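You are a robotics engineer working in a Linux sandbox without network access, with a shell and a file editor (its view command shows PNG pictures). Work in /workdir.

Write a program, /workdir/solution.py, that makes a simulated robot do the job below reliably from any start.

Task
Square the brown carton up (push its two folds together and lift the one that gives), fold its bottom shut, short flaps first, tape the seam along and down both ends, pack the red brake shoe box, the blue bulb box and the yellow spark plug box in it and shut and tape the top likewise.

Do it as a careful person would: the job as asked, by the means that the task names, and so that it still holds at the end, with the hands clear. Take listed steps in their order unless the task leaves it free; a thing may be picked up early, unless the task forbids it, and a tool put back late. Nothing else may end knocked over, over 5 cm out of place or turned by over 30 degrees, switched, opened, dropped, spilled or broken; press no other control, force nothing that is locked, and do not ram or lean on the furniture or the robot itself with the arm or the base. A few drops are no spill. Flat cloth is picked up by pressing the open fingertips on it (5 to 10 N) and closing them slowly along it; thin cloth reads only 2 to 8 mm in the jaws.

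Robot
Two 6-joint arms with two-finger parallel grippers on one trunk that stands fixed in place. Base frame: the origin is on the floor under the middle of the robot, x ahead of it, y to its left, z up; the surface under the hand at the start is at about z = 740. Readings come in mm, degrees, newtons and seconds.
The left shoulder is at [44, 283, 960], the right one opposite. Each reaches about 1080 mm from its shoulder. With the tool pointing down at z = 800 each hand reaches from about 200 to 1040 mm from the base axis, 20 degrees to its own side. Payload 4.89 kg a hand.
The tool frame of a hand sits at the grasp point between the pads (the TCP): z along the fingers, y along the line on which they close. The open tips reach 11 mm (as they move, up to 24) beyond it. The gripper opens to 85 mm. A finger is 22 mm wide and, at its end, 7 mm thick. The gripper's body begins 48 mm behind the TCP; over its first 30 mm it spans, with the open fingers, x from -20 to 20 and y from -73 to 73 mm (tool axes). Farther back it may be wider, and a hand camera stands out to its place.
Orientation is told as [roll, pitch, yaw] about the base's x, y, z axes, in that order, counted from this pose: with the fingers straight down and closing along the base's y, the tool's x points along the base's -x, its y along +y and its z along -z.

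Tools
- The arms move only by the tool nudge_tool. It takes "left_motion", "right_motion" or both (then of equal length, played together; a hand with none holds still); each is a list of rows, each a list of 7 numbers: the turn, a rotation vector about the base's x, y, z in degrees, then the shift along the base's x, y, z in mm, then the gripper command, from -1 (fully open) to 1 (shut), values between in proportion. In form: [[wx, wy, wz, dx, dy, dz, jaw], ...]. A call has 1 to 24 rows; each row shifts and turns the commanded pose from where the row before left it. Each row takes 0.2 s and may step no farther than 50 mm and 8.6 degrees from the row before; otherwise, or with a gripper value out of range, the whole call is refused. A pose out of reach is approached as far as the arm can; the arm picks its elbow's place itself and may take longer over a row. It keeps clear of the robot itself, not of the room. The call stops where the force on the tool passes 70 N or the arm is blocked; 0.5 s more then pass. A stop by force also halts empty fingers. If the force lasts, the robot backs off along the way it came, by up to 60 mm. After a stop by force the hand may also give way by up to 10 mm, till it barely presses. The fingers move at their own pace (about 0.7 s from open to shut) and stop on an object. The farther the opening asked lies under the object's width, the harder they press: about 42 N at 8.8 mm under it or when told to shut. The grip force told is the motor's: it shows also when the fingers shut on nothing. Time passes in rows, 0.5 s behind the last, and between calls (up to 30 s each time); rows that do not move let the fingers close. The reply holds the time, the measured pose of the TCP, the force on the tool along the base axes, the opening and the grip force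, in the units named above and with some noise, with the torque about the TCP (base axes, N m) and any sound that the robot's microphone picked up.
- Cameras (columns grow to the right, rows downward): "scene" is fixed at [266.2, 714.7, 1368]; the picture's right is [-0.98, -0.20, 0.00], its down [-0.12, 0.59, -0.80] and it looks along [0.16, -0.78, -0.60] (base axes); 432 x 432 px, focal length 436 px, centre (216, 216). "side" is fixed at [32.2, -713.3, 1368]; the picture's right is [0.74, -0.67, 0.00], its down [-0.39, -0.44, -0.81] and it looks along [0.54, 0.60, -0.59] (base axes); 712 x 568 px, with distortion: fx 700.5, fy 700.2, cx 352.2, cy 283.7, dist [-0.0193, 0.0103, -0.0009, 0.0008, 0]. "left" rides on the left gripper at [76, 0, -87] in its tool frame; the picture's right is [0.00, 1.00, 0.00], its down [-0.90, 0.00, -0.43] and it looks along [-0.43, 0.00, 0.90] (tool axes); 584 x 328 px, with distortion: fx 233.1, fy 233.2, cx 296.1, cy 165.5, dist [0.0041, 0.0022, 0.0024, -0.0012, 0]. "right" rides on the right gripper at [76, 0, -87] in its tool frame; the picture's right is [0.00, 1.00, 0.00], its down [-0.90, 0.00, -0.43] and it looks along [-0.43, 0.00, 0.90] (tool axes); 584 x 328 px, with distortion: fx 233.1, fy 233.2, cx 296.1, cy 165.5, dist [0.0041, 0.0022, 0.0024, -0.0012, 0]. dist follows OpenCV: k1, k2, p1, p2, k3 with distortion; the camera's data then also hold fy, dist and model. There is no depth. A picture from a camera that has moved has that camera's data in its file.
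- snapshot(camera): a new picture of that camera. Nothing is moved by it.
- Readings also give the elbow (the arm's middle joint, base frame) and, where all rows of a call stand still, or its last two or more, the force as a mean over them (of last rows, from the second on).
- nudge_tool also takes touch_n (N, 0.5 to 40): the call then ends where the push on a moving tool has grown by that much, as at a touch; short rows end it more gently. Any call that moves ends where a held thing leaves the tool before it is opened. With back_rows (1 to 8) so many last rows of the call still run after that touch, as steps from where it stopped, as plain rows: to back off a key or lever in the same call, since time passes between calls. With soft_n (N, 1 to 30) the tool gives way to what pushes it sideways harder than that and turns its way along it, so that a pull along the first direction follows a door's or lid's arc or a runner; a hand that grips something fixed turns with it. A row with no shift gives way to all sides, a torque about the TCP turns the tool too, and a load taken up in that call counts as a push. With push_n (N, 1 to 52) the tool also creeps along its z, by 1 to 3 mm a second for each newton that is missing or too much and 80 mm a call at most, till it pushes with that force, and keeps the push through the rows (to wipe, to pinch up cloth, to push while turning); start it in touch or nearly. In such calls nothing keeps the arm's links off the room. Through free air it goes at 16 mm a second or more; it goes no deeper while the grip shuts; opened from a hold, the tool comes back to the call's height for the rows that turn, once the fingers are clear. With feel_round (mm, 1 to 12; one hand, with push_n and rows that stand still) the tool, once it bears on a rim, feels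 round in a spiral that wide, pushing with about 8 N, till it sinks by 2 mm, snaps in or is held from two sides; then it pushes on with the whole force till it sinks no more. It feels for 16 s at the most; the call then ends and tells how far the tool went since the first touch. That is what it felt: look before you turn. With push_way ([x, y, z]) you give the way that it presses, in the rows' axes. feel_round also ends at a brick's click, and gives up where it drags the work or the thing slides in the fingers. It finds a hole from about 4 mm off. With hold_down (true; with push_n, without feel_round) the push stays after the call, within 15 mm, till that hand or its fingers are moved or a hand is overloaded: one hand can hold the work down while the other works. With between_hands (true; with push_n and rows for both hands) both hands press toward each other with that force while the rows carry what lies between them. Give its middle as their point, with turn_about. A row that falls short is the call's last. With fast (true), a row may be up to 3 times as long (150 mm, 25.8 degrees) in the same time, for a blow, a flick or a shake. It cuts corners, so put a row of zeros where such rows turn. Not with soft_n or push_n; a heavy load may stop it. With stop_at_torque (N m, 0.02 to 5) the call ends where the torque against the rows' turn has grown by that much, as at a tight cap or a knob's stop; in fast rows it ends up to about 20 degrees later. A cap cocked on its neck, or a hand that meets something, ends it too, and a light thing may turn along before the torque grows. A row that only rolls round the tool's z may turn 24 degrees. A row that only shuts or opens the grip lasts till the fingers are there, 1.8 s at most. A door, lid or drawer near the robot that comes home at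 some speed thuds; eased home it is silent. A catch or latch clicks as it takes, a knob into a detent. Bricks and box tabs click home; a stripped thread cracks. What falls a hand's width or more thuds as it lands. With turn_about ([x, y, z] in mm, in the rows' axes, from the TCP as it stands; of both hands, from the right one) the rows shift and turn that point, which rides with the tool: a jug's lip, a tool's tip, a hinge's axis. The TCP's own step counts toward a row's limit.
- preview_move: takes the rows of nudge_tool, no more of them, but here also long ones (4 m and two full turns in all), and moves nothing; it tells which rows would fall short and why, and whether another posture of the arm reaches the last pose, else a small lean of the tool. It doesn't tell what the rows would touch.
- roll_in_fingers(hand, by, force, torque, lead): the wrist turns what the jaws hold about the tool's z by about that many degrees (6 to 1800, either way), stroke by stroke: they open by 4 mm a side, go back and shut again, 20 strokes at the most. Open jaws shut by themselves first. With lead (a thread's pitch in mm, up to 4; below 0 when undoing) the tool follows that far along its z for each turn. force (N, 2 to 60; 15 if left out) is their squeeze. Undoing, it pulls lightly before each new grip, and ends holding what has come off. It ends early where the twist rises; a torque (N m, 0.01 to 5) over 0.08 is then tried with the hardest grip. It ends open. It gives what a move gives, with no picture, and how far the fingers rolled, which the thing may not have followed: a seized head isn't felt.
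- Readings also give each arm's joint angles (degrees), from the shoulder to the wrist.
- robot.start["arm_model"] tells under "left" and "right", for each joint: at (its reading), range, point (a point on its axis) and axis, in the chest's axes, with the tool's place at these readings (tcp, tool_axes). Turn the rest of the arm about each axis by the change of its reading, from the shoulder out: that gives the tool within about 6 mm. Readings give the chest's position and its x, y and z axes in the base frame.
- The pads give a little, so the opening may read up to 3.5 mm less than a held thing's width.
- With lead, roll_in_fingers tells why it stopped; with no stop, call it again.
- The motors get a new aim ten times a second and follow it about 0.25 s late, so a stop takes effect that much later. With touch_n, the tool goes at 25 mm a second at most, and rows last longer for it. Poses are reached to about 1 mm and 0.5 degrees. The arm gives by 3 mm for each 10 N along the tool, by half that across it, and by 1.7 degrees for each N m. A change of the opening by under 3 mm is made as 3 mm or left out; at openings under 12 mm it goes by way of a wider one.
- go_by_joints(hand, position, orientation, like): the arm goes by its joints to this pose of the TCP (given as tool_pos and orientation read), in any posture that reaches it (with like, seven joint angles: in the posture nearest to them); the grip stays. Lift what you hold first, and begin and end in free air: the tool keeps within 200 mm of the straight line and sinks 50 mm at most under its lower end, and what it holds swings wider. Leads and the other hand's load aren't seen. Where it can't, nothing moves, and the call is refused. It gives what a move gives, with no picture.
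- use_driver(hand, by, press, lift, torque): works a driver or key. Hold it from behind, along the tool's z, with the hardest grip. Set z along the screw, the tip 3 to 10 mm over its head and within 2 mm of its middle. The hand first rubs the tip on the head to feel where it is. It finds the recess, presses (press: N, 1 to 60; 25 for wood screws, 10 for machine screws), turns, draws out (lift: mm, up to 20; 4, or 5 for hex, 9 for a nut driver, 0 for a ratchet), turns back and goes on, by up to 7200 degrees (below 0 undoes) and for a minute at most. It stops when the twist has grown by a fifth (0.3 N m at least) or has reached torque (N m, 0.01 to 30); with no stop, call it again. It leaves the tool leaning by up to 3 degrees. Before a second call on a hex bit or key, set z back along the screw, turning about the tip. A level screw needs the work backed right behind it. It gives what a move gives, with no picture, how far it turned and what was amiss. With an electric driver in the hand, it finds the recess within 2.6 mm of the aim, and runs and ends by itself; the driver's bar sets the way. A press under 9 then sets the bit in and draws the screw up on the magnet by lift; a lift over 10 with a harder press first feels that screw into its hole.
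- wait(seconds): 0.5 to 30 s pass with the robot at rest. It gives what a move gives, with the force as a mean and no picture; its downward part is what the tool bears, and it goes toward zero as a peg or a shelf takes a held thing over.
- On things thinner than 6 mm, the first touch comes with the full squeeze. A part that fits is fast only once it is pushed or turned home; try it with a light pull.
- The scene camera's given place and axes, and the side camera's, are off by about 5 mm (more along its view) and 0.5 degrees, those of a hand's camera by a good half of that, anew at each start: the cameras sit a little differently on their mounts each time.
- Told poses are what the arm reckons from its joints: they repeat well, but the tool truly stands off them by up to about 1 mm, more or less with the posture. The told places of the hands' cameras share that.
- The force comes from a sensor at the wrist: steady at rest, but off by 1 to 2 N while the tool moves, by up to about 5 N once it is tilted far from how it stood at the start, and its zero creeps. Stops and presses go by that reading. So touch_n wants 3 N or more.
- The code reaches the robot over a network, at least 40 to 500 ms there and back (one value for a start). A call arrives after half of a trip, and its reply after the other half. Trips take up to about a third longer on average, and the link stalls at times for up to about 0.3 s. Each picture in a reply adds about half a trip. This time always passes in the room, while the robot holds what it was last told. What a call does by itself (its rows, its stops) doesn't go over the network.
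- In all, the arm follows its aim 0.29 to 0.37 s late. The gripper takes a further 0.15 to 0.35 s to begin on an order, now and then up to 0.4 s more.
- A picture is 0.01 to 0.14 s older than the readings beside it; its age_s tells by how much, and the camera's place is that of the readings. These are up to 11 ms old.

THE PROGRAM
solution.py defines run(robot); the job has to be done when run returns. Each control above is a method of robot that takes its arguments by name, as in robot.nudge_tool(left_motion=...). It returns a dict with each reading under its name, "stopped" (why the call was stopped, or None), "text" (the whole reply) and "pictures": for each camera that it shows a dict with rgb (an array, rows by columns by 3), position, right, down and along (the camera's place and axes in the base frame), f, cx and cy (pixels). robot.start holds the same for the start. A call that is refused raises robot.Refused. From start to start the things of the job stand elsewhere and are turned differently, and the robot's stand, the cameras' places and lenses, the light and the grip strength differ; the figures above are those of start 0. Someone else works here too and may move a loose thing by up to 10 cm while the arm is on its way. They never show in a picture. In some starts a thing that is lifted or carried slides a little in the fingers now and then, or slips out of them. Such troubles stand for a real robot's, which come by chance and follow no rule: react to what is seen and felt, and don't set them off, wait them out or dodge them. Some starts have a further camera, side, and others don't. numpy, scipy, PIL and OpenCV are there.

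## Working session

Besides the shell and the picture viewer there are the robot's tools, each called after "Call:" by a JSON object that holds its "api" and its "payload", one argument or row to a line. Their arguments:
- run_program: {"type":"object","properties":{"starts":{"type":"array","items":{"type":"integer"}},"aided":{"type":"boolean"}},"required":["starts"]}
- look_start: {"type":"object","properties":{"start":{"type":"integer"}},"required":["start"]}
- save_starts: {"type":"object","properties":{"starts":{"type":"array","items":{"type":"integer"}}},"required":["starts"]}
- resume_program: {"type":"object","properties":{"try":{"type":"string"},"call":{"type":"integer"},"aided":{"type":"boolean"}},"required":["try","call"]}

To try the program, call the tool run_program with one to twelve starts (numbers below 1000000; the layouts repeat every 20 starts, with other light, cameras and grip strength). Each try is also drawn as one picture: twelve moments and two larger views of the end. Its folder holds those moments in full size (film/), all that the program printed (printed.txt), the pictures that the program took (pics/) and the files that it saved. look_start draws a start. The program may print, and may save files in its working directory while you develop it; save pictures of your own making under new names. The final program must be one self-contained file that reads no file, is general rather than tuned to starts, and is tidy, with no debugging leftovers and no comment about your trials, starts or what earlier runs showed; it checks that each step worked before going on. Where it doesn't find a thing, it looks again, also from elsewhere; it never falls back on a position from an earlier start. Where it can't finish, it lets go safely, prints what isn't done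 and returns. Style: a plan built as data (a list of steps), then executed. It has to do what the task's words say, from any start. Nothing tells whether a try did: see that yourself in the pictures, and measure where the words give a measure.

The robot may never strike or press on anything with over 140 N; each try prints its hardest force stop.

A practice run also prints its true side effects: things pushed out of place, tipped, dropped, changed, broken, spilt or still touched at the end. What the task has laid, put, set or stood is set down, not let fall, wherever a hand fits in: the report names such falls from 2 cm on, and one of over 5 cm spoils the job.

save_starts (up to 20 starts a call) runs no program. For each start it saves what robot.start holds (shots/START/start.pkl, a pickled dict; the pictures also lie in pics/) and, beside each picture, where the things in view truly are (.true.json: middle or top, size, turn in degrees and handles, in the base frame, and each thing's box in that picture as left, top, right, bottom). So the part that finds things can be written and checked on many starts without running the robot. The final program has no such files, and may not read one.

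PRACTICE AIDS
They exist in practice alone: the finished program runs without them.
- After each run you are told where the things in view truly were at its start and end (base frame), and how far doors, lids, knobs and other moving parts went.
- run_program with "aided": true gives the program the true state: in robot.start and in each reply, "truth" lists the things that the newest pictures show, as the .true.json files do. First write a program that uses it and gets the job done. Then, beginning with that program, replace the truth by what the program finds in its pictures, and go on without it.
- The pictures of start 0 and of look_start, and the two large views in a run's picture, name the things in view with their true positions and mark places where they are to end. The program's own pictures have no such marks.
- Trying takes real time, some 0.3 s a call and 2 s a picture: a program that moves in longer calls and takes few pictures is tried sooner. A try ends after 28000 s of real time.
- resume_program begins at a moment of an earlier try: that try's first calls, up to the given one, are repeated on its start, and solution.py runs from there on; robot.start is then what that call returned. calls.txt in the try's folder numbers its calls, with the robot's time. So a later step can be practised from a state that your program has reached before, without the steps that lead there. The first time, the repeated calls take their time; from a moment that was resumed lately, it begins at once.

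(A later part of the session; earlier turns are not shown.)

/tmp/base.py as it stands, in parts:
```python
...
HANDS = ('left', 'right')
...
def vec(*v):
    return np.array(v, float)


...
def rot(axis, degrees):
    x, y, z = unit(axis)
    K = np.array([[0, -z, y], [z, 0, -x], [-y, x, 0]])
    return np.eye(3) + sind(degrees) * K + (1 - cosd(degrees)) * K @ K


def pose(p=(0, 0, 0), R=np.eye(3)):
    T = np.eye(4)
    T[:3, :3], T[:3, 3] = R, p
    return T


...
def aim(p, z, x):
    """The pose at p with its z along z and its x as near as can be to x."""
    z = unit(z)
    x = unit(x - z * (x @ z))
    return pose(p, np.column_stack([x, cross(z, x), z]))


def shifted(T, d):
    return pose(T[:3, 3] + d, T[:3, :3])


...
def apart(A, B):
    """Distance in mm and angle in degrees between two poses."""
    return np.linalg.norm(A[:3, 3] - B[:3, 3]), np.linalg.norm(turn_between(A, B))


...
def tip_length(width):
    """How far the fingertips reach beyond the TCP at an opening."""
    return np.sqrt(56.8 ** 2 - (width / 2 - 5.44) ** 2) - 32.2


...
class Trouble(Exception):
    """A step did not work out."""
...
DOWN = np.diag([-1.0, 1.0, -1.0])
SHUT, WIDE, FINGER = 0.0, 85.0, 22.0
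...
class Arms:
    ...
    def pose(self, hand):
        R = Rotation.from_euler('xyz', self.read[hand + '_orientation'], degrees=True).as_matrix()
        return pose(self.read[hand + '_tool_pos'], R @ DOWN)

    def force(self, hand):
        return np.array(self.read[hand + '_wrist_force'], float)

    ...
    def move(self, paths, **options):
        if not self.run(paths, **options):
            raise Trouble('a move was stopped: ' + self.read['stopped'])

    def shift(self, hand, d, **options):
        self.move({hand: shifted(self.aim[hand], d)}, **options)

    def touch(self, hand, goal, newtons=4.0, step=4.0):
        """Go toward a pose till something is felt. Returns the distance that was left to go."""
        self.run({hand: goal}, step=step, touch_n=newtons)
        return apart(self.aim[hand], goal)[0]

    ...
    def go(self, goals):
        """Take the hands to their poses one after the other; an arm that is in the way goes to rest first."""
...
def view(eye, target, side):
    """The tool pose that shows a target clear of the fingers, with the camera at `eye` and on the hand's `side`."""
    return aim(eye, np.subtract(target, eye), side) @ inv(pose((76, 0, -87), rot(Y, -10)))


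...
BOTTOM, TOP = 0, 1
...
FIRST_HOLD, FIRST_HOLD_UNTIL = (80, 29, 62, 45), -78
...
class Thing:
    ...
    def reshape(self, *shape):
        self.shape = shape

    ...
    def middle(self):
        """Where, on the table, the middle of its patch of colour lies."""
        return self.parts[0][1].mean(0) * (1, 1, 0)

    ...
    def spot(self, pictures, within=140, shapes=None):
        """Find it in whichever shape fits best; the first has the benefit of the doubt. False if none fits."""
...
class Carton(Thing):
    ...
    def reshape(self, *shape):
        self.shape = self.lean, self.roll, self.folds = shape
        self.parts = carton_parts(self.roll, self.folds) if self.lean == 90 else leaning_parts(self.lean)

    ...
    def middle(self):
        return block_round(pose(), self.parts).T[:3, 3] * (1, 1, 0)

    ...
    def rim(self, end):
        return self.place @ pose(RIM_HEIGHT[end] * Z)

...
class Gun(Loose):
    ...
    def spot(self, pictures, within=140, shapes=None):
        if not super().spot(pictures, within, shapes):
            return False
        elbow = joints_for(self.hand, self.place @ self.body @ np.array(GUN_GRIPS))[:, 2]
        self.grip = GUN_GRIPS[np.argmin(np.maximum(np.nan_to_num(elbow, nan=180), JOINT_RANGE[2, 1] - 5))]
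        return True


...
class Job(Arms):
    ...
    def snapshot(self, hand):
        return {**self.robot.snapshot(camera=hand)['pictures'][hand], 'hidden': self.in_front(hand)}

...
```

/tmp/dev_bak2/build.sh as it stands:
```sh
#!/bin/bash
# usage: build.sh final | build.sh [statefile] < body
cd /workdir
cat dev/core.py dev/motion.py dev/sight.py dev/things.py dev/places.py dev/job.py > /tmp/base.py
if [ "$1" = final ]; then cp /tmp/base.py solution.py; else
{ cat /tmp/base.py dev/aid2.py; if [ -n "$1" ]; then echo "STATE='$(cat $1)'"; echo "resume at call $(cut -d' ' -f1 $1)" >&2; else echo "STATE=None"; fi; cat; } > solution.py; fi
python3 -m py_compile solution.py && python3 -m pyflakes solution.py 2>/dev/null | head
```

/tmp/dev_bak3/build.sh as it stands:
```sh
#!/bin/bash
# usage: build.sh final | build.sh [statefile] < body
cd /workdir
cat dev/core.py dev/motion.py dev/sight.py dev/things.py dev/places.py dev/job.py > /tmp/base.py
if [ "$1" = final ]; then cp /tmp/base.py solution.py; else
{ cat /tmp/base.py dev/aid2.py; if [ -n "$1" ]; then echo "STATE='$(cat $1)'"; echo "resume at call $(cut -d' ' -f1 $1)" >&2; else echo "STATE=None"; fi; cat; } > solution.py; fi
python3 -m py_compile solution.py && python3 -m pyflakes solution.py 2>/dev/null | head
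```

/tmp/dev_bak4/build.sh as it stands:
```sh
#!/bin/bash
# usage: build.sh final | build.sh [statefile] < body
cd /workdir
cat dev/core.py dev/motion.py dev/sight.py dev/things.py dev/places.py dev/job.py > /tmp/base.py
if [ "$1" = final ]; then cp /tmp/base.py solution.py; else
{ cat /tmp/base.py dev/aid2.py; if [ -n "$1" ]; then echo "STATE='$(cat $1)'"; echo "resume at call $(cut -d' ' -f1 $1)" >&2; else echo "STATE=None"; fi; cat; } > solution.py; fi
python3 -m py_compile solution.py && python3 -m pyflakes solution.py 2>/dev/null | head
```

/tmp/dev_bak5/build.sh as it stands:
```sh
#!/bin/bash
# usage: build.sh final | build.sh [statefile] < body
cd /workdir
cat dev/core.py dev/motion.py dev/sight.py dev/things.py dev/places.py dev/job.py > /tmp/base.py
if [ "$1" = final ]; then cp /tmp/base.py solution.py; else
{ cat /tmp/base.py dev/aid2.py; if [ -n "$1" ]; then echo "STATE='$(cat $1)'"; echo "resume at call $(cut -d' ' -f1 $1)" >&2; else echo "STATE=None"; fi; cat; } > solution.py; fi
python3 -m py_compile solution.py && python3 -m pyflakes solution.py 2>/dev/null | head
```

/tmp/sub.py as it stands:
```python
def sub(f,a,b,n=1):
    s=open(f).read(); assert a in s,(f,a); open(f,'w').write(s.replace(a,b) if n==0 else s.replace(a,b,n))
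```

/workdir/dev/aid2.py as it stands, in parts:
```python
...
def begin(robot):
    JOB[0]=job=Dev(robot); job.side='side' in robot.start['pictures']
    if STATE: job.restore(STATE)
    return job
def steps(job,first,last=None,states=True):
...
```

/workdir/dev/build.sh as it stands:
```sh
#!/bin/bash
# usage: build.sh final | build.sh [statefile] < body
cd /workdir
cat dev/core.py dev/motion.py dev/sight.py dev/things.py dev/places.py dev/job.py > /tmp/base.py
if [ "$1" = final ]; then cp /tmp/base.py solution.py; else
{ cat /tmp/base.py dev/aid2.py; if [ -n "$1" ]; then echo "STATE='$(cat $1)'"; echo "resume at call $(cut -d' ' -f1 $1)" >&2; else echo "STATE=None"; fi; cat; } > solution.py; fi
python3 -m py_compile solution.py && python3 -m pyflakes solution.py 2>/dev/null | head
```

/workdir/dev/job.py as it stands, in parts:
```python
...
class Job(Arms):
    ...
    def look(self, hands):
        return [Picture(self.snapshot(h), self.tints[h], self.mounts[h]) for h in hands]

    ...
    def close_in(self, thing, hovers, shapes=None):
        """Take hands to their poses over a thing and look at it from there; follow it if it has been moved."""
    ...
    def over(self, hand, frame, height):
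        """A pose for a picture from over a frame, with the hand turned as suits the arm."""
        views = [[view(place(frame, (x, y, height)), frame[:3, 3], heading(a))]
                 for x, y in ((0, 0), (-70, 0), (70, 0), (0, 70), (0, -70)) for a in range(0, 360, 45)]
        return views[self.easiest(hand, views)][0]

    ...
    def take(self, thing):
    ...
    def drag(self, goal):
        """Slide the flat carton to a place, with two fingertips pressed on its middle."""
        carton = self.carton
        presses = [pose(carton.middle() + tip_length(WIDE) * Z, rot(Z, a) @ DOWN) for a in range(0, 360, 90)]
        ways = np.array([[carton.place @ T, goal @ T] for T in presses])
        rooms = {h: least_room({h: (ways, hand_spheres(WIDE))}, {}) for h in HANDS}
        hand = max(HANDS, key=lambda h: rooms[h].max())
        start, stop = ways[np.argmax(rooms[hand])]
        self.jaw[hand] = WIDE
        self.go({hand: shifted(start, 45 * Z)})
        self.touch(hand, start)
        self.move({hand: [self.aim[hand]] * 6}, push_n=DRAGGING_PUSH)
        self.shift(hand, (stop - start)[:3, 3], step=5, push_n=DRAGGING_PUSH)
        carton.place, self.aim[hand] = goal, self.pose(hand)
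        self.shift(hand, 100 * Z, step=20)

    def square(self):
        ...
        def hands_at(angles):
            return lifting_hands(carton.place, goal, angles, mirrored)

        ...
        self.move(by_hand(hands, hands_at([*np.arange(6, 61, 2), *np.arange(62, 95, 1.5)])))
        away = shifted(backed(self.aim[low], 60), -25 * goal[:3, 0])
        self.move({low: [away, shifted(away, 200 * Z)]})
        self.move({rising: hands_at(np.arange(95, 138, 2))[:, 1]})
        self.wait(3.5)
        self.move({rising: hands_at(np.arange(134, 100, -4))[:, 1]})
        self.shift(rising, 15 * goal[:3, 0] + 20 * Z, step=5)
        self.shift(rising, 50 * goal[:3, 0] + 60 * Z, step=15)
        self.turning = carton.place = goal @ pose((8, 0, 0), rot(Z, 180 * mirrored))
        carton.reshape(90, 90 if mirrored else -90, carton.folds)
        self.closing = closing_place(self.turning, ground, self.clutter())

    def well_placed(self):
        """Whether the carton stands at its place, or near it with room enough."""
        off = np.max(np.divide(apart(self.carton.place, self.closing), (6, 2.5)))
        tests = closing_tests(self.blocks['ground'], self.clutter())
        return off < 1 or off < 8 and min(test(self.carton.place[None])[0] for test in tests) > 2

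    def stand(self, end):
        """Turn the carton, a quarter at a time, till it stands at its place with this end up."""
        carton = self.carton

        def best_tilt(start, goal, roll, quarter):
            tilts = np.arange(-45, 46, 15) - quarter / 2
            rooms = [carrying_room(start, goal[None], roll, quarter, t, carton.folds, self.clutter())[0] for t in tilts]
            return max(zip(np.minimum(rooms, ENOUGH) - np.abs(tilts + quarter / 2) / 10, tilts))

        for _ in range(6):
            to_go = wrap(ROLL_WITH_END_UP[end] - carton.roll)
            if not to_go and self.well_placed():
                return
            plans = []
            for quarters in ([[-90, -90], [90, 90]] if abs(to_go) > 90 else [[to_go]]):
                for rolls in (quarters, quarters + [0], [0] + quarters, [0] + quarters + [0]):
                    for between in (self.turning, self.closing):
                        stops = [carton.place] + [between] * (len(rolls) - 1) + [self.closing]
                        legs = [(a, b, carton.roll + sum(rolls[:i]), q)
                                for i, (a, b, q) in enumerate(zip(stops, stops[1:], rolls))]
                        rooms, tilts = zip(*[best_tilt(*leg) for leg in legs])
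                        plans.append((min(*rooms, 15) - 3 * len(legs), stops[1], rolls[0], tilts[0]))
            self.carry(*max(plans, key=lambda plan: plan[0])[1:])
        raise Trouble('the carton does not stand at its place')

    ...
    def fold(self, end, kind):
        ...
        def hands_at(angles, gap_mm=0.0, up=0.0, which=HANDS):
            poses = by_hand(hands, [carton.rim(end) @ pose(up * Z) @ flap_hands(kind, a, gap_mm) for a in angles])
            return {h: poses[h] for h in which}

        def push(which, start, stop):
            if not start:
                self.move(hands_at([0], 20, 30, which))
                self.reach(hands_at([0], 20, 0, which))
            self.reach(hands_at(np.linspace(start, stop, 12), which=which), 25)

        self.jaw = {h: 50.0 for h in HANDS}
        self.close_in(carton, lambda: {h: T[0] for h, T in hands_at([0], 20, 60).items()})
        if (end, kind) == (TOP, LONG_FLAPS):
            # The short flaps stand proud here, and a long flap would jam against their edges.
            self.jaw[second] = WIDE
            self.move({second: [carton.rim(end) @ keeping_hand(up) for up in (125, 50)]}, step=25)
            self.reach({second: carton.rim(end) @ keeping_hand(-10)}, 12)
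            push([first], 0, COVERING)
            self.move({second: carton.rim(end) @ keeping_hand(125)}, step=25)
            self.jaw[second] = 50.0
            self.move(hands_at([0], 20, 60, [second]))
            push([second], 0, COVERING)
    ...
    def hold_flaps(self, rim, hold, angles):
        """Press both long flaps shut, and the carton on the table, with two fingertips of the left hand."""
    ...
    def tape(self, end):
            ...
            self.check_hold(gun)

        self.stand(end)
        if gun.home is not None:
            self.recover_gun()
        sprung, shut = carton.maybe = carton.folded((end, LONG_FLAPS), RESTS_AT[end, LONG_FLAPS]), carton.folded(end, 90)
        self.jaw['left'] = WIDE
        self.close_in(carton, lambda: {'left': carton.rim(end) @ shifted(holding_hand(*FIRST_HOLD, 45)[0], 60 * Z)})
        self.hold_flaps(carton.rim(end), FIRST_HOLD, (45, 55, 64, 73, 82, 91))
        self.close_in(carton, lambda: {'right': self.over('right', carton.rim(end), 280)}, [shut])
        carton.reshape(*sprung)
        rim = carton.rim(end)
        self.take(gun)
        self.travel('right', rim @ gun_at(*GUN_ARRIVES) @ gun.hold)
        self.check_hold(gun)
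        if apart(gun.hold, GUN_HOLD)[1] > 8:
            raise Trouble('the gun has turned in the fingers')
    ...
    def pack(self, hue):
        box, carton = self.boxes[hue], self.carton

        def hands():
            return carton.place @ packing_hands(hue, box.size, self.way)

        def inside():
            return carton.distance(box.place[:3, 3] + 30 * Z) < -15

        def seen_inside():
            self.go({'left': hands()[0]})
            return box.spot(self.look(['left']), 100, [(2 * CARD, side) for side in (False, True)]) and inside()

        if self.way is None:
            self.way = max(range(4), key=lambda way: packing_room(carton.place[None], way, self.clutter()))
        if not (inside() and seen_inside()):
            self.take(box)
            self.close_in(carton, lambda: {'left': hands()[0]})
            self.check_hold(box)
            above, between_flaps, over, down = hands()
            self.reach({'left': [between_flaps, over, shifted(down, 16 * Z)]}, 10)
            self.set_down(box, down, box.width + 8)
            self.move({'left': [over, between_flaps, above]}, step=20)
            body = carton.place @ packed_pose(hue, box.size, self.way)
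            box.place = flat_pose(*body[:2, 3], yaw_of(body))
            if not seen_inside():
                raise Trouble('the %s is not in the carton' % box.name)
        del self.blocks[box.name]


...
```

Call:
{"api": "resume_program", "payload": {
  "try": "058_start41",
  "call": 19,
  "aided": true
}}

```text
start 41: the program ran to its end; ended at 188 s after 63 calls; force stops 0; side effects: none; picture: runs/059_start41/film.png
truly, at the start (base frame, mm): red brake shoe box middle [521.0, 117.0, 776.0], turned -102.0 degrees; brown carton inside top [288.0, -137.0, 828.0], turned -90.0 degrees; blue bulb box middle [434.0, 141.0, 780.0], turned -106.0 degrees; yellow spark plug box middle [353.0, 164.0, 771.0], turned -109.0 degrees; carton leaflet middle [793.0, -309.0, 873.0], turned -96.0 degrees; spares board middle [434.0, 141.0, 749.0], turned -106.0 degrees; brown carton back top flap middle [425.0, -308.0, 752.0], turned to 0.0 degrees (shut 90.0, open 0.0); brown carton right top flap middle [421.0, -343.0, 745.0], turned to -0.0 degrees (shut 90.0, open 0.0); red tape gun middle [440.0, -566.0, 769.0], turned -2.0 degrees; brown carton left top flap middle [423.0, -103.0, 749.0], turned to 0.0 degrees (shut 90.0, open 0.0); water tub middle [766.0, 300.0, 767.0], turned -90.0 degrees; brown carton front top flap middle [427.0, -138.0, 742.0], turned to 0.0 degrees (shut 90.0, open 0.0); brown carton left wall middle [333.0, -102.0, 749.0], turned to 2.0 degrees (shut 90.0, open 0.0); brown carton back wall middle [332.0, -307.0, 752.0], turned to 178.0 degrees (shut 90.0, open 0.0); brown carton right wall middle [331.0, -343.0, 745.0], turned to 2.0 degrees (shut 90.0, open 0.0); yellow duster middle [609.0, -743.0, 762.0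], its own corners [[668.0, -720.0, 745.0], [715.0, -784.0, 757.0], [559.0, -685.0, 783.0], [604.0, -653.0, 741.0]], 20% lying open
truly, at the end (base frame, mm): brown carton middle [352.0, -229.0, 876.0], turned -127.0 degrees; red brake shoe box middle [521.0, 117.0, 776.0], turned -102.0 degrees; blue bulb box middle [434.0, 141.0, 780.0], turned -106.0 degrees; brown carton left wall middle [495.0, -182.0, 876.0], turned to 91.0 degrees (shut 90.0, open 0.0); brown carton right wall middle [349.0, -377.0, 876.0], turned to 91.0 degrees (shut 90.0, open 0.0); brown carton left bottom flap middle [495.0, -182.0, 966.0], turned to 0.0 degrees (shut 90.0, open 0.0); brown carton right bottom flap middle [349.0, -377.0, 966.0], turned to -0.0 degrees (shut 90.0, open 0.0); brown carton left top flap middle [495.0, -182.0, 787.0], turned to 0.0 degrees (shut 90.0, open 0.0); brown carton right top flap middle [349.0, -377.0, 787.0], turned to -0.1 degrees (shut 90.0, open 0.0); brown carton back wall middle [493.0, -331.0, 876.0], turned to 89.0 degrees (shut 90.0, open 0.0); brown carton back bottom flap middle [493.0, -331.0, 970.0], turned to 0.0 degrees (shut 90.0, open 0.0); red tape gun middle [440.0, -566.0, 769.0], turned -2.0 degrees; brown carton front bottom flap middle [352.0, -229.0, 970.0], turned to 0.1 degrees (shut 90.0, open 0.0); brown carton back top flap middle [492.0, -331.0, 783.0], turned to 0.1 degrees (shut 90.0, open 0.0); brown carton front top flap middle [352.0, -229.0, 783.0], turned to 0.8 degrees (shut 90.0, open 0.0); carton leaflet middle [793.0, -309.0, 873.0], turned -96.0 degrees
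truly, parts that move: brown carton back top flap turns from 90 (shut) to 0 (open) degrees: 0 at the start, 0 to 0.4 on the way, 0.1 at the end; brown carton right top flap turns from 90 (shut) to 0 (open) degrees: -0 at the start, -0.1 to -0 on the way, -0.1 at the end; brown carton left top flap turns from 90 (shut) to 0 (open) degrees: 0 at the start, 0 to 0 on the way, 0 at the end; brown carton front top flap turns from 90 (shut) to 0 (open) degrees: 0 at the start, 0 to 0.8 on the way, 0.8 at the end; brown carton left wall turns from 90 (shut) to 0 (open) degrees: 2 at the start, 2 to 135 on the way, 91 at the end; brown carton back wall turns from 90 (shut) to 0 (open) degrees: 178 at the start, 45 to 178 on the way, 89 at the end; brown carton right wall turns from 90 (shut) to 0 (open) degrees: 2 at the start, 2 to 135 on the way, 91 at the end; brown carton right bottom flap turns from 90 (shut) to 0 (open) degrees: -0 at the start, -0 to -0 on the way, -0 at the end
[82 186s] all done
```

```bash
cd /workdir/runs/059_start41; cut -c1-200 log.txt; head -12 text.txt | grep -o "^[0-9]* \|left_tool_pos[^|]*\|left_wrist_force[^|]*\|right_tool_pos[^|]*\|right_wrist_force[^|]*" | paste - - - - -
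```

```text
[19 47s] == 1 square the carton up wall 53 {}
[21 60s]   touch right 13.2 [-1.5, -0.8, 2.1] stopped in row 11 (right hand): the force on the tool change
[30 79s]   fit carton (3,0,[0,0,0,0,0,0,0,0]) (341, -138, -92) q0.95 n12277 err [-2.2, -0.8] -0.5
[34 83s]   fit carton (3,0,[0,0,0,0,0,0,0,0]) (344, -138, -90) q0.94 n11979 err [1.5, -0.6] 0.9
[39 92s]    OFF {'left': [14.2, 2.2], 'right': [15.0, 2.3]} {'left': [42.0, 28.0, 0.0, 120.0, 146.0, 92.0, -48.0], 'right': [-30.0, 6.0, 0.0, 159.0, 166.0, 92.0, -120.0]} None
[39 92s] squeeze [48.0, 48.9]
[50 124s] s1 [512.0, -261.0, 742.0] -89.0 0  bw91 lw89 rw89 bbf0 lbf0 rbf0 btf0 ltf0 rtf0 ftf0
[50 124s] == 2 stand it bottom up wall 196 {'nudge_tool': 102, 'snapshot': 17, 'wait': 7}
[50 124s] carry (519, -269, -90) -90 -> (519, -269, -90) -90.0 30.0 room [32.3]
[55 144s]   fit carton (90,-90,[0,0,0,0,0,0,0,0]) (512, -263, -88) q0.94 n22220 err [0.0, -0.4] 1.1
[60 150s]   fit carton (90,-90,[0,0,0,0,0,0,0,0]) (512, -263, -88) q0.94 n22117 err [0.3, 0.0] 0.7
[63 158s] squeeze [21.0, 21.6]
[69 166s]   fit carton (90,-180,[0,0,0,0,0,0,0,0]) (523, -271, -91) q0.96 n22224 err [3.9, -1.9] -1.1
[69 166s] carry (523, -271, -91) -180.0 -> (423, -280, -126) 0.0 -30.0 room [47.4]
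[73 173s]   fit carton (90,-180,[0,0,0,0,0,0,0,0]) (521, -270, -89) q0.94 n19367 err [1.7, -1.5] 0.8
[76 178s] squeeze [21.7, 21.0]
[81 186s]   fit carton (90,-180,[0,0,0,0,0,0,0,0]) (423, -282, -126) q0.94 n19322 err [0.8, -2.1] 1.2
[82 186s] s2 [352.0, -229.0, 876.0] -127.0 90  bw89 lw91 rw91 bbf0 lbf0 rbf0 fbf0 btf0 ltf0 rtf0
[82 186s] all done
20 	left_tool_pos: [523.8, 129.9, 1219.1] 	left_wrist_force: [0.1, -0.5, -0.9] 	right_tool_pos: [331.5, -223.6, 795.8] 	right_wrist_force: [-0.2, -0.6, 0.9] 
21 	left_tool_pos: [523.9, 130.0, 1219.1] 	left_wrist_force: [0.2, 0.0, -1.0] 	right_tool_pos: [331.3, -223.7, 764.0] 	right_wrist_force: [-1.5, -0.8, 2.1] 
22 	left_tool_pos: [523.6, 130.0, 1219.3] 	left_wrist_force: [0.3, 0.0, -0.9] 	right_tool_pos: [331.3, -223.7, 763.6] 	right_wrist_force: [-3.3, -1.8, 13.3] 
23 	left_tool_pos: [523.6, 130.0, 1219.2] 	left_wrist_force: [0.2, -0.1, -0.7] 	right_tool_pos: [370.9, -223.5, 763.2] 	right_wrist_force: [-3.2, -0.4, 15.0] 
24 	left_tool_pos: [523.8, 129.9, 1219.1] 	left_wrist_force: [0.1, -0.3, -0.8] 	right_tool_pos: [370.8, -224.2, 860.3] 	right_wrist_force: [-0.7, -0.6, 0.5] 
25 	left_tool_pos: [523.9, 129.9, 1219.2] 	left_wrist_force: [-0.1, 0.0, -1.0] 	right_tool_pos: [378.1, -430.7, 825.3] 	right_wrist_force: [-0.2, -0.2, 0.3] 
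26 	left_tool_pos: [523.8, 129.9, 1219.2] 	left_wrist_force: [0.0, 0.1, -0.7] 	right_tool_pos: [366.5, -461.8, 819.4] 	right_wrist_force: [0.0, -0.6, 0.5] 
27 	left_tool_pos: [523.9, 129.9, 1219.1] 	left_wrist_force: [-0.1, 0.3, -1.0] 	right_tool_pos: [366.3, -461.7, 821.5] 	right_wrist_force: [-0.4, -0.5, 0.1] 
28 	left_tool_pos: [373.9, 15.1, 819.5] 	left_wrist_force: [0.6, -0.1, -0.1] 	right_tool_pos: [366.3, -461.7, 821.5] 	right_wrist_force: [-0.3, -0.5, 0.0] 
31 	left_tool_pos: [373.6, 15.4, 819.7] 	left_wrist_force: [0.1, 0.4, -0.5] 	right_tool_pos: [328.9, -460.8, 821.8] 	right_wrist_force: [-0.1, -0.4, 0.5] 
32 	left_tool_pos: [345.0, 16.1, 819.9] 	left_wrist_force: [0.4, 0.2, 0.2] 	right_tool_pos: [328.9, -460.7, 821.8] 	right_wrist_force: [-0.1, -0.7, 0.1] 
35 	left_tool_pos: [345.0, 16.4, 795.3] 	left_wrist_force: [0.8, 0.1, 0.4] 	right_tool_pos: [340.2, -460.6, 797.0] 	right_wrist_force: [-0.1, -0.7, -0.2] 
```

```bash
cd /workdir; export OMP_NUM_THREADS=1; dev/build.sh runs/058_start41/state1.txt <<'E'
def run(robot):
    job=begin(robot); c=job.carton
    def where():
        job.snapshot('left','x'); t=job.T['brown carton']; return t['centre'],t['yaw'],'brown carton' in job.seen
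    job.go({'left':view(vec(400,100,1150),(380,-200,740),Y)})
    print(where())
    for push,step,width,lean,d in ((12,5,85,0,40),(30,5,85,0,40),(5,5,85,0,-40),(12,15,85,0,-40),(12,5,85,25,40),(12,5,20,0,40),(12,5,85,-25,-40)):
        T=pose((400,-222,742),rot(Y,lean)@DOWN)@pose((0,0,-tip_length(width)))
        job.jaw['right']=width
        job.go({'right':shifted(T,45*Z)})
        job.touch('right',T)
        job.move({'right':[job.aim['right']]*6},push_n=push,push_way=[0,0,-1])
        job.shift('right',d*X,step=step,push_n=push,push_way=[0,0,-1])
        F=job.force('right'); job.aim['right']=job.pose('right')
        job.shift('right',40*Z,step=20)
        print(push,step,width,lean,d,F,where())
E
```

```text
resume at call 19
```

Call:
{"api": "resume_program", "payload": {
  "try": "058_start41",
  "call": 19,
  "aided": true
}}

```text
start 41: the program crashed; ended at 52 s after 2 calls; force stops 0; side effects: none; picture: runs/060_start41/film.png
truly, at the start (base frame, mm): red brake shoe box middle [521.0, 117.0, 776.0], turned -102.0 degrees; brown carton inside top [288.0, -137.0, 828.0], turned -90.0 degrees; blue bulb box middle [434.0, 141.0, 780.0], turned -106.0 degrees; yellow spark plug box middle [353.0, 164.0, 771.0], turned -109.0 degrees; carton leaflet middle [793.0, -309.0, 873.0], turned -96.0 degrees; spares board middle [434.0, 141.0, 749.0], turned -106.0 degrees; brown carton back top flap middle [425.0, -308.0, 752.0], turned to 0.0 degrees (shut 90.0, open 0.0); brown carton right top flap middle [421.0, -343.0, 745.0], turned to -0.0 degrees (shut 90.0, open 0.0); red tape gun middle [440.0, -566.0, 769.0], turned -2.0 degrees; brown carton left top flap middle [423.0, -103.0, 749.0], turned to 0.0 degrees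 (shut 90.0, open 0.0); water tub middle [766.0, 300.0, 767.0], turned -90.0 degrees; brown carton front top flap middle [427.0, -138.0, 742.0], turned to 0.0 degrees (shut 90.0, open 0.0); brown carton left wall middle [333.0, -102.0, 749.0], turned to 2.0 degrees (shut 90.0, open 0.0); brown carton back wall middle [332.0, -307.0, 752.0], turned to 178.0 degrees (shut 90.0, open 0.0); brown carton right wall middle [331.0, -343.0, 745.0], turned to 2.0 degrees (shut 90.0, open 0.0); yellow duster middle [609.0, -743.0, 762.0], its own corners [[668.0, -720.0, 745.0], [715.0, -784.0, 757.0], [559.0, -685.0, 783.0], [604.0, -653.0, 741.0]], 20% lying open
truly, at the end (base frame, mm): red brake shoe box middle [521.0, 117.0, 776.0], turned -102.0 degrees; brown carton inside top [288.0, -137.0, 828.0], turned -90.0 degrees; blue bulb box middle [434.0, 141.0, 780.0], turned -106.0 degrees; yellow spark plug box middle [353.0, 164.0, 771.0], turned -109.0 degrees; brown carton left top flap middle [423.0, -103.0, 749.0], turned to 0.0 degrees (shut 90.0, open 0.0); brown carton left wall middle [333.0, -102.0, 749.0], turned to 2.0 degrees (shut 90.0, open 0.0); spares board middle [434.0, 141.0, 749.0], turned -106.0 degrees; brown carton front top flap middle [427.0, -138.0, 742.0], turned to 0.0 degrees (shut 90.0, open 0.0); brown carton left bottom flap middle [243.0, -102.0, 749.0], turned to 0.0 degrees (shut 90.0, open 0.0); brown carton front bottom flap middle [239.0, -137.0, 742.0], turned to 0.0 degrees (shut 90.0, open 0.0)
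truly, parts that move: brown carton back top flap turns from 90 (shut) to 0 (open) degrees: 0 at the start, 0 to 0 on the way, 0 at the end; brown carton right top flap turns from 90 (shut) to 0 (open) degrees: -0 at the start, -0 to -0 on the way, -0 at the end; brown carton left top flap turns from 90 (shut) to 0 (open) degrees: 0 at the start, 0 to 0 on the way, 0 at the end; brown carton front top flap turns from 90 (shut) to 0 (open) degrees: 0 at the start, 0 to 0 on the way, 0 at the end; brown carton left wall turns from 90 (shut) to 0 (open) degrees: 2 at the start, 2 to 2 on the way, 2 at the end; brown carton back wall turns from 90 (shut) to 0 (open) degrees: 178 at the start, 178 to 178 on the way, 178 at the end; brown carton right wall turns from 90 (shut) to 0 (open) degrees: 2 at the start, 2 to 2 on the way, 2 at the end; brown carton left bottom flap turns from 90 (shut) to 0 (open) degrees: 0 at the start, 0 to 0 on the way, 0 at the end
Traceback (most recent call last):
  File "solution.py", line 2019, in run
    print(where())
          ~~~~~^^
  File "solution.py", line 2017, in where
    job.snapshot('left','x'); t=job.T['brown carton']; return t['centre'],t['yaw'],'brown carton' in job.seen
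                                ~~~~~^^^^^^^^^^^^^^^^
KeyError: 'brown carton'
```

```bash
cd /workdir; export OMP_NUM_THREADS=1; dev/build.sh runs/058_start41/state1.txt <<'E'
def run(robot):
    job=begin(robot); c=job.carton
    def where():
        job.snapshot('left','x'); return [(job.T[n]['centre']) for n in ('left wall','left top flap') if n in job.seen]
    job.go({'left':view(vec(400,100,1150),(380,-200,740),Y)})
    print(where())
    for push,step,width,lean,d in ((12,5,85,0,40),(30,5,85,0,40),(5,5,85,0,-40),(12,15,85,0,-40),(12,5,85,25,40),(12,5,20,0,40),(12,5,85,-25,-40)):
        T=pose((400,-222,742),rot(Y,lean)@DOWN)@pose((0,0,-tip_length(width)))
        job.jaw['right']=width
        job.go({'right':shifted(T,45*Z)})
        job.touch('right',T)
        job.move({'right':[job.aim['right']]*6},push_n=push,push_way=[0,0,-1])
        job.shift('right',d*X,step=step,push_n=push,push_way=[0,0,-1])
        F=job.force('right'); job.aim['right']=job.pose('right')
        job.shift('right',40*Z,step=20)
        print(push,step,width,lean,d,F,where())
E
```

```text
resume at call 19
```

Call:
{"api": "resume_program", "payload": {
  "try": "058_start41",
  "call": 19,
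  "aided": true
}}

```text
start 41: the program crashed; ended at 137 s after 50 calls; force stops 0; side effects: none; picture: runs/061_start41/film.png
truly, at the start (base frame, mm): red brake shoe box middle [521.0, 117.0, 776.0], turned -102.0 degrees; brown carton inside top [288.0, -137.0, 828.0], turned -90.0 degrees; blue bulb box middle [434.0, 141.0, 780.0], turned -106.0 degrees; yellow spark plug box middle [353.0, 164.0, 771.0], turned -109.0 degrees; carton leaflet middle [793.0, -309.0, 873.0], turned -96.0 degrees; spares board middle [434.0, 141.0, 749.0], turned -106.0 degrees; brown carton back top flap middle [425.0, -308.0, 752.0], turned to 0.0 degrees (shut 90.0, open 0.0); brown carton right top flap middle [421.0, -343.0, 745.0], turned to -0.0 degrees (shut 90.0, open 0.0); red tape gun middle [440.0, -566.0, 769.0], turned -2.0 degrees; brown carton left top flap middle [423.0, -103.0, 749.0], turned to 0.0 degrees (shut 90.0, open 0.0); water tub middle [766.0, 300.0, 767.0], turned -90.0 degrees; brown carton front top flap middle [427.0, -138.0, 742.0], turned to 0.0 degrees (shut 90.0, open 0.0); brown carton left wall middle [333.0, -102.0, 749.0], turned to 2.0 degrees (shut 90.0, open 0.0); brown carton back wall middle [332.0, -307.0, 752.0], turned to 178.0 degrees (shut 90.0, open 0.0); brown carton right wall middle [331.0, -343.0, 745.0], turned to 2.0 degrees (shut 90.0, open 0.0); yellow duster middle [609.0, -743.0, 762.0], its own corners [[668.0, -720.0, 745.0], [715.0, -784.0, 757.0], [559.0, -685.0, 783.0], [604.0, -653.0, 741.0]], 20% lying open
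truly, at the end (base frame, mm): brown carton middle [376.0, -133.0, 742.0], turned -90.0 degrees; red brake shoe box middle [521.0, 117.0, 776.0], turned -102.0 degrees; brown carton inside top [332.0, -133.0, 828.0], turned -90.0 degrees; blue bulb box middle [434.0, 141.0, 780.0], turned -106.0 degrees; yellow spark plug box middle [353.0, 164.0, 771.0], turned -109.0 degrees; brown carton back wall middle [376.0, -303.0, 752.0], turned to 178.0 degrees (shut 90.0, open 0.0); brown carton back bottom flap middle [282.0, -303.0, 752.0], turned to 0.0 degrees (shut 90.0, open 0.0); brown carton front bottom flap middle [283.0, -133.0, 742.0], turned to 0.1 degrees (shut 90.0, open 0.0); brown carton right wall middle [376.0, -339.0, 745.0], turned to 2.0 degrees (shut 90.0, open 0.0); brown carton left wall middle [376.0, -98.0, 749.0], turned to 2.0 degrees (shut 90.0, open 0.0); brown carton right bottom flap middle [286.0, -338.0, 745.0], turned to -0.0 degrees (shut 90.0, open 0.0); brown carton back top flap middle [470.0, -303.0, 751.0], turned to 0.3 degrees (shut 90.0, open 0.0); brown carton left bottom flap middle [286.0, -98.0, 749.0], turned to 0.0 degrees (shut 90.0, open 0.0); brown carton front top flap middle [470.0, -134.0, 742.0], turned to 0.1 degrees (shut 90.0, open 0.0); brown carton right top flap middle [466.0, -339.0, 745.0], turned to 0.0 degrees (shut 90.0, open 0.0); brown carton left top flap middle [466.0, -98.0, 748.0], turned to 0.2 degrees (shut 90.0, open 0.0)
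truly, parts that move: brown carton back top flap turns from 90 (shut) to 0 (open) degrees: 0 at the start, 0 to 0.4 on the way, 0.3 at the end; brown carton right top flap turns from 90 (shut) to 0 (open) degrees: -0 at the start, -0.1 to -0 on the way, 0 at the end; brown carton left top flap turns from 90 (shut) to 0 (open) degrees: 0 at the start, 0 to 0.3 on the way, 0.2 at the end; brown carton front top flap turns from 90 (shut) to 0 (open) degrees: 0 at the start, 0 to 0.1 on the way, 0.1 at the end; brown carton left wall turns from 90 (shut) to 0 (open) degrees: 2 at the start, 2 to 2 on the way, 2 at the end; brown carton back wall turns from 90 (shut) to 0 (open) degrees: 178 at the start, 178 to 178 on the way, 178 at the end; brown carton right wall turns from 90 (shut) to 0 (open) degrees: 2 at the start, 2 to 2 on the way, 2 at the end; brown carton left bottom flap turns from 90 (shut) to 0 (open) degrees: 0 at the start, 0 to 0 on the way, 0 at the end
[[333.0, -102.0, 749.0], [423.0, -103.0, 749.0]]
12 5 85 0 40 [-6.  -1.4 13.4] [[371.0, -101.0, 749.0], [461.0, -102.0, 748.0]]
30 5 85 0 40 [-13.3  -1.1  30.3] [[409.0, -100.0, 749.0], [499.0, -101.0, 748.0]]
5 5 85 0 -40 [ 2.7 -0.5  5.2] [[375.0, -100.0, 749.0], [465.0, -100.0, 748.0]]
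12 15 85 0 -40 [ 4.1 -0.4  9.7] [[338.0, -100.0, 749.0], [428.0, -100.0, 748.0]]
12 5 85 25 40 [-5.4  0.2 11.3] [[376.0, -99.0, 749.0], [466.0, -100.0, 748.0]]
12 5 20 0 40 [-3.9 -0.6  9.1] [[414.0, -99.0, 749.0], [504.0, -99.0, 748.0]]
Traceback (most recent call last):
  File "solution.py", line 2028, in run
    job.shift('right',40*Z,step=20)
    ~~~~~~~~~^^^^^^^^^^^^^^^^^^^^^^
  File "solution.py", line 314, in shift
    self.move({hand: shifted(self.aim[hand], d)}, **options)
    ~~~~~~~~~^^^^^^^^^^^^^^^^^^^^^^^^^^^^^^^^^^^^^^^^^^^^^^^
  File "solution.py", line 311, in move
    raise Trouble('a move was stopped: ' + self.read['stopped'])
<run_path>.Trouble: a move was stopped: a pose was out of reach
```

```bash
cd /workdir/runs/059_start41; head -5 text.txt | sed 's/left_[a-z_ ]*: [^|]*| //g' | cut -c1-900; head -30 calls.txt | cut -c1-250 | tail -12; ls film
```

```text
20 t: 57.0 | right_tool_pos: [331.5, -223.6, 795.8] | right_orientation: [-0.1, 0.0, -90.4] | right_wrist_force: [-0.2, -0.6, 0.9] | right_mean force: [-0.57, -0.46, 0.39] | right_wrist_torque: [0.08, -0.03, 0.02] | right_grip_width: 85.2 | right_finger_force: 0.1 | right_joint angles: [12.3, 3.3, 0.0, 148.8, 151.9, 90.0, 102.7] | right_elbow: [82.0, -408.0, 1383.8] | right joints allow a turn about the tool's z of: [70.0, -270.0] | chest position: [-0.1, -0.1, 960.0] | chest axes: [[1.0, 0.0, 0.0], [0.0, 1.0, 0.0], [0.0, 0.0, 1.0]]
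21 t: 59.8 | right_tool_pos: [331.3, -223.7, 764.0] | right_orientation: [-0.1, 0.0, -90.4] | right_wrist_force: [-1.5, -0.8, 2.1] | right_wrist_torque: [0.15, -0.15, 0.02] | right_grip_width: 85.2 | right_finger_force: 0.2 | right_joint angles: [12.3, 10.9, 0.0, 150.2, 161.1, 90.0, 102.7] | right_elbow: [136.8, -395.9, 1376.9] | right joints allow a turn about the tool's z of: [70.0, -270.0] | chest position: [-0.0, -0.0, 960.0] | chest axes: [[1.0, 0.0001, -0.0001], [-0.0001, 1.0, -0.0001], [0.0001, 0.0001, 1.0]] | stopped in row 11 (right hand): the force on the tool changed by as much as was asked; the commanded pose now lies on the row's line, as far along as the tool got
22 t: 61.9 | right_tool_pos: [331.3, -223.7, 763.6] | right_orientation: [-0.1, 0.0, -90.4] | right_wrist_force: [-3.3, -1.8, 13.3] | right_mean force: [-2.55, -1.57, 10.52] | right_wrist_torque: [0.12, -0.07, 0.01] | right_grip_width: 85.6 | right_finger_force: 1.4 | right_joint angles: [12.3, 11.1, 0.0, 150.3, 161.2, 90.0, 102.6] | right_elbow: [137.6, -396.2, 1377.1] | right joints allow a turn about the tool's z of: [70.0, -270.0] | chest position: [-0.3, -0.0, 960.0] | chest axes: [[1.0, 0.0, 0.0002], [0.0, 1.0, -0.0001], [-0.0002, 0.0001, 1.0]]
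23 t: 64.3 | right_tool_pos: [370.9, -223.5, 763.2] | right_orientation: [-0.4, 0.0, -90.3] | right_wrist_force: [-3.2, -0.4, 15.0] | right_wrist_torque: [0.14, 0.26, 0.04] | right_grip_width: 86.0 | right_finger_force: 1.9 | right_joint angles: [10.8, 14.2, 0.0, 144.9, 158.6, 89.9, 101.2] | right_elbow: [161.3, -394.1, 1372.0] | right joints allow a turn about the tool's z of: [70.0, -270.0] | chest position: [-0.3, -0.0, 960.0] | chest axes: [[1.0, 0.0, 0.0002], [0.0, 1.0, -0.0001], [-0.0002, 0.0001, 1.0]]
24 t: 66.1 | right_tool_pos: [370.8, -224.2, 860.3] | right_orientation: [0.0, -0.1, -90.6] | right_wrist_force: [-0.7, -0.6, 0.5] | right_wrist_torque: [0.08, -0.1, 0.0] | right_grip_width: 85.2 | right_finger_force: 0.1 | right_joint angles: [10.9, -4.1, 0.0, 140.0, 135.9, 90.1, 101.6] | right_elbow: [29.1, -418.8, 1384.2] | right joints allow a turn about the tool's z of: [70.0, -270.0] | chest position: [-0.1, -0.1, 960.0] | chest axes: [[1.0, 0.0, 0.0], [0.0, 1.0, 0.0], [0.0, 0.0, 1.0]]
19 47.3 s snapshot
20 57.0 s nudge_tool
21 59.8 s nudge_tool
22 61.9 s nudge_tool
23 64.3 s nudge_tool
24 66.1 s nudge_tool
25 71.8 s nudge_tool
26 74.0 s nudge_tool
27 75.2 s nudge_tool
28 79.1 s nudge_tool
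29 79.3 s snapshot
30 79.7 s snapshot
00_0s.png
01_14s.png
02_28s.png
03_57s.png
04_72s.png
05_85s.png
06_97s.png
07_109s.png
08_124s.png
09_150s.png
10_171s.png
11_188s.png
```

```bash
cd /workdir; export OMP_NUM_THREADS=1; cat > /tmp/e3.py <<'E'
exec(open('/tmp/sub.py').read())
f='dev/job.py'
sub(f,'''rot(Z, a) @ DOWN) for a in range(0, 360, 90)]''','''rot(Z, a) @ DOWN) for a in (-90, 90)]''')
sub(f,'''carton.middle() + tip_length(WIDE) * Z''','''carton.middle() + vec(30, 0, tip_length(WIDE))''')
sub(f,'''with two fingertips pressed on its middle.''','''with two fingertips pressed on its upper long wall.''')
E
python3 /tmp/e3.py; dev/build.sh runs/058_start41/state1.txt <<'E'
def run(robot): steps(begin(robot),1,2)
E
```

```text
resume at call 19
```

Call:
{"api": "resume_program", "payload": {
  "try": "058_start41",
  "call": 19,
  "aided": true
}}

```text
start 41: the program ran to its end; ended at 136 s after 26 calls; force stops 0; side effects: none; picture: runs/062_start41/film.png
truly, at the start (base frame, mm): red brake shoe box middle [521.0, 117.0, 776.0], turned -102.0 degrees; brown carton inside top [288.0, -137.0, 828.0], turned -90.0 degrees; blue bulb box middle [434.0, 141.0, 780.0], turned -106.0 degrees; yellow spark plug box middle [353.0, 164.0, 771.0], turned -109.0 degrees; carton leaflet middle [793.0, -309.0, 873.0], turned -96.0 degrees; spares board middle [434.0, 141.0, 749.0], turned -106.0 degrees; brown carton back top flap middle [425.0, -308.0, 752.0], turned to 0.0 degrees (shut 90.0, open 0.0); brown carton right top flap middle [421.0, -343.0, 745.0], turned to -0.0 degrees (shut 90.0, open 0.0); red tape gun middle [440.0, -566.0, 769.0], turned -2.0 degrees; brown carton left top flap middle [423.0, -103.0, 749.0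], turned to 0.0 degrees (shut 90.0, open 0.0); water tub middle [766.0, 300.0, 767.0], turned -90.0 degrees; brown carton front top flap middle [427.0, -138.0, 742.0], turned to 0.0 degrees (shut 90.0, open 0.0); brown carton left wall middle [333.0, -102.0, 749.0], turned to 2.0 degrees (shut 90.0, open 0.0); brown carton back wall middle [332.0, -307.0, 752.0], turned to 178.0 degrees (shut 90.0, open 0.0); brown carton right wall middle [331.0, -343.0, 745.0], turned to 2.0 degrees (shut 90.0, open 0.0); yellow duster middle [609.0, -743.0, 762.0], its own corners [[668.0, -720.0, 745.0], [715.0, -784.0, 757.0], [559.0, -685.0, 783.0], [604.0, -653.0, 741.0]], 20% lying open
truly, at the end (base frame, mm): brown carton middle [543.0, -241.0, 742.0], turned -83.0 degrees; red brake shoe box middle [521.0, 117.0, 776.0], turned -102.0 degrees; blue bulb box middle [434.0, 141.0, 780.0], turned -106.0 degrees; yellow spark plug box middle [353.0, 164.0, 771.0], turned -109.0 degrees; brown carton right bottom flap middle [470.0, -374.0, 828.0], turned to -0.0 degrees (shut 90.0, open 0.0); brown carton right wall middle [559.0, -363.0, 829.0], turned to 89.1 degrees (shut 90.0, open 0.0); brown carton back bottom flap middle [451.0, -255.0, 915.0], turned to 0.1 degrees (shut 90.0, open 0.0); brown carton back wall middle [544.0, -243.0, 915.0], turned to 90.9 degrees (shut 90.0, open 0.0); brown carton left wall middle [527.0, -121.0, 829.0], turned to 89.1 degrees (shut 90.0, open 0.0); brown carton left bottom flap middle [438.0, -133.0, 829.0], turned to 0.0 degrees (shut 90.0, open 0.0); brown carton left top flap middle [617.0, -109.0, 829.0], turned to 0.0 degrees (shut 90.0, open 0.0); brown carton right top flap middle [648.0, -351.0, 828.0], turned to -0.0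 degrees (shut 90.0, open 0.0); brown carton back top flap middle [637.0, -231.0, 915.0], turned to 0.1 degrees (shut 90.0, open 0.0); red tape gun middle [440.0, -566.0, 769.0], turned -2.0 degrees; brown carton front bottom flap middle [450.0, -253.0, 743.0], turned to 1.1 degrees (shut 90.0, open 0.0); carton leaflet middle [793.0, -309.0, 873.0], turned -96.0 degrees
truly, parts that move: brown carton back top flap turns from 90 (shut) to 0 (open) degrees: 0 at the start, 0 to 0.1 on the way, 0.1 at the end; brown carton right top flap turns from 90 (shut) to 0 (open) degrees: -0 at the start, -0 to -0 on the way, -0 at the end; brown carton left top flap turns from 90 (shut) to 0 (open) degrees: 0 at the start, 0 to 0 on the way, 0 at the end; brown carton front top flap turns from 90 (shut) to 0 (open) degrees: 0 at the start, 0 to 0.2 on the way, 0 at the end; brown carton left wall turns from 90 (shut) to 0 (open) degrees: 2 at the start, 2 to 135 on the way, 89.1 at the end; brown carton back wall turns from 90 (shut) to 0 (open) degrees: 178 at the start, 45 to 178 on the way, 90.9 at the end; brown carton right wall turns from 90 (shut) to 0 (open) degrees: 2 at the start, 2 to 135 on the way, 89.1 at the end; brown carton back bottom flap turns from 90 (shut) to 0 (open) degrees: 0 at the start, 0 to 0.1 on the way, 0.1 at the end
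[45 121s] all done
```

```bash
cd /workdir/runs/062_start41; cut -c1-200 log.txt; head -6 text.txt | grep -o "^[0-9]* \|left_tool_pos[^|]*\|left_wrist_force[^|]*\|right_tool_pos[^|]*\|right_wrist_force[^|]*" | paste - - - - -
```

```text
[19 47s] == 1 square the carton up wall 8 {}
[22 66s]   touch left 13.3 [1.1, 0.0, 1.0] stopped in row 11 (left hand): the force on the tool changed
[30 81s]   fit carton (3,0,[0,0,0,0,0,0,0,0]) (369, -140, -91) q0.94 n12097 err [-1.5, -1.0] -1.1
[35 90s]    OFF {'left': [14.6, 2.7], 'right': [14.4, 2.3]} {'left': [40.0, 29.0, 0.0, 117.0, 145.0, 92.0, -50.0], 'right': [-28.0, 8.0, 0.0, 155.0, 164.0, 92.0, -118.0]} None
[35 90s] squeeze [51.7, 51.5]
[45 121s] s1 [543.0, -241.0, 742.0] -83.0 0  bw91 lw89 rw89 bbf0 lbf0 rbf0 fbf1 btf0 ltf0 rtf0
[45 121s] all done
20 	left_tool_pos: [364.0, -236.2, 833.6] 	left_wrist_force: [1.0, 0.4, -0.7] 	right_tool_pos: [523.4, -440.6, 1218.9] 	right_wrist_force: [0.2, -0.7, 1.2] 
21 	left_tool_pos: [331.2, -253.3, 796.0] 	left_wrist_force: [0.9, 0.3, -0.4] 	right_tool_pos: [523.4, -440.4, 1218.9] 	right_wrist_force: [0.1, -0.7, 1.0] 
22 	left_tool_pos: [331.4, -253.2, 764.1] 	left_wrist_force: [1.1, 0.0, 1.0] 	right_tool_pos: [523.4, -440.4, 1219.0] 	right_wrist_force: [-0.1, -0.5, 0.9] 
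23 	left_tool_pos: [331.4, -253.4, 763.8] 	left_wrist_force: [-0.6, 3.0, 11.4] 	right_tool_pos: [523.3, -440.2, 1219.1] 	right_wrist_force: [0.0, -0.7, 1.2] 
24 	left_tool_pos: [370.0, -254.7, 763.7] 	left_wrist_force: [-5.1, 0.8, 12.9] 	right_tool_pos: [523.1, -440.2, 1219.2] 	right_wrist_force: [0.0, -0.5, 1.1] 
25 	left_tool_pos: [371.2, -253.2, 857.7] 	left_wrist_force: [0.6, 0.2, -0.4] 	right_tool_pos: [523.5, -440.4, 1218.9] 	right_wrist_force: [-0.1, -0.4, 0.8] 
```

```bash
cd /workdir; export OMP_NUM_THREADS=1; cat > /tmp/e4.py <<'E'
exec(open('/tmp/sub.py').read())
f='dev/job.py'
sub(f,'''        self.turning = carton.place = goal @ pose((8, 0, 0), rot(Z, 180 * mirrored))
        carton.reshape(90, 90 if mirrored else -90, carton.folds)
''','''        flat, squared = carton.shape, (90, 90 if mirrored else -90, carton.folds)
        carton.place = goal
        carton.reshape(*squared)
        try:
            self.go({low: self.over(low, goal, 430)})
        finally:
            carton.reshape(*flat)
        if not carton.spot(self.look(HANDS), shapes=[squared, flat]) or carton.lean != 90:
            raise Trouble('the carton has not stayed square')
        self.turning, carton.place = (T @ pose(R=rot(Z, 180 * mirrored)) for T in (goal @ pose(8 * X), carton.place))
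''')
sub(f,'''    def stand(self, end):
''','''    def check_place(self):
        if apart(self.carton.place, self.closing)[0] > 25 and not self.well_placed():
            raise Trouble('the carton has been moved')

    def stand(self, end):
''')
sub(f,'''hands_at([0], 20, 60).items()})
''','''hands_at([0], 20, 60).items()})
        self.check_place()
''')
sub(f,'''        self.hold_flaps(carton.rim(end), FIRST_HOLD,''','''        self.check_place()
        self.hold_flaps(carton.rim(end), FIRST_HOLD,''')
sub(f,'''        if not (inside() and seen_inside()):
            self.take(box)
            self.close_in(carton, lambda: {'left': hands()[0]})
''','''        if not (inside() and seen_inside()):
            self.stand(TOP)
            self.take(box)
            self.close_in(carton, lambda: {'left': hands()[0]})
            self.check_place()
''')
E
python3 /tmp/e4.py; awk 'length>120{print FILENAME":"FNR": "length": "$0}' dev/{core,motion,sight,things,places,job}.py
```

```text
dev/sight.py:41: 121:     return [cuboid((-20, 20), (-40, 40), (-70, -52))] + [part * (1, s, 1) for part in (finger, knuckle) for s in (-1, 1)]
dev/sight.py:159: 121:     """The pose, slid and turned from one of the seeds, at which the parts match the pictures best, and its agreement."""
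dev/things.py:205: 121:     near, far = (place(inv(tool), picture.on_ray((middle, row), picture.K[0, 0] * SIDES_APART / np.polyval(widths, row)))
dev/things.py:285: 122:         patches = [T for p in pictures for T in p.patches(self.hue, TABLE + 0.7 * self.corners()[:, 2].max(), *self.area)]
dev/things.py:355: 122:         """For the first end, the seam and the second end: the share of it that is more orange than the card beside it."""
dev/things.py:377: 121:         return [self.place @ self.body @ T @ blend(taken, self.hold, min(i / 3, 1)) for i, T in enumerate(self.lifted())]
dev/things.py:400: 121:         return [pose((GUN_NOSE - pull * (a / 70) ** 2, 0, up - GUN_HEIGHT), rot(Y, a)) @ pose((-GUN_NOSE, 0, GUN_HEIGHT))
dev/things.py:422: 122:         return [at_end(self.place, self.posture, lean, turn), at_end(shifted(self.place, 350 * Z), self.posture, 0, turn),
dev/places.py:121: 122:     tests = [lambda c: ground.room_for(c, cuboid((-124, 0, 134), (-136, 0, 136), (0,))), leaning_carton, turning, lifting]
dev/job.py:465: 121:         sprung, shut = carton.maybe = carton.folded((end, LONG_FLAPS), RESTS_AT[end, LONG_FLAPS]), carton.folded(end, 90)
```

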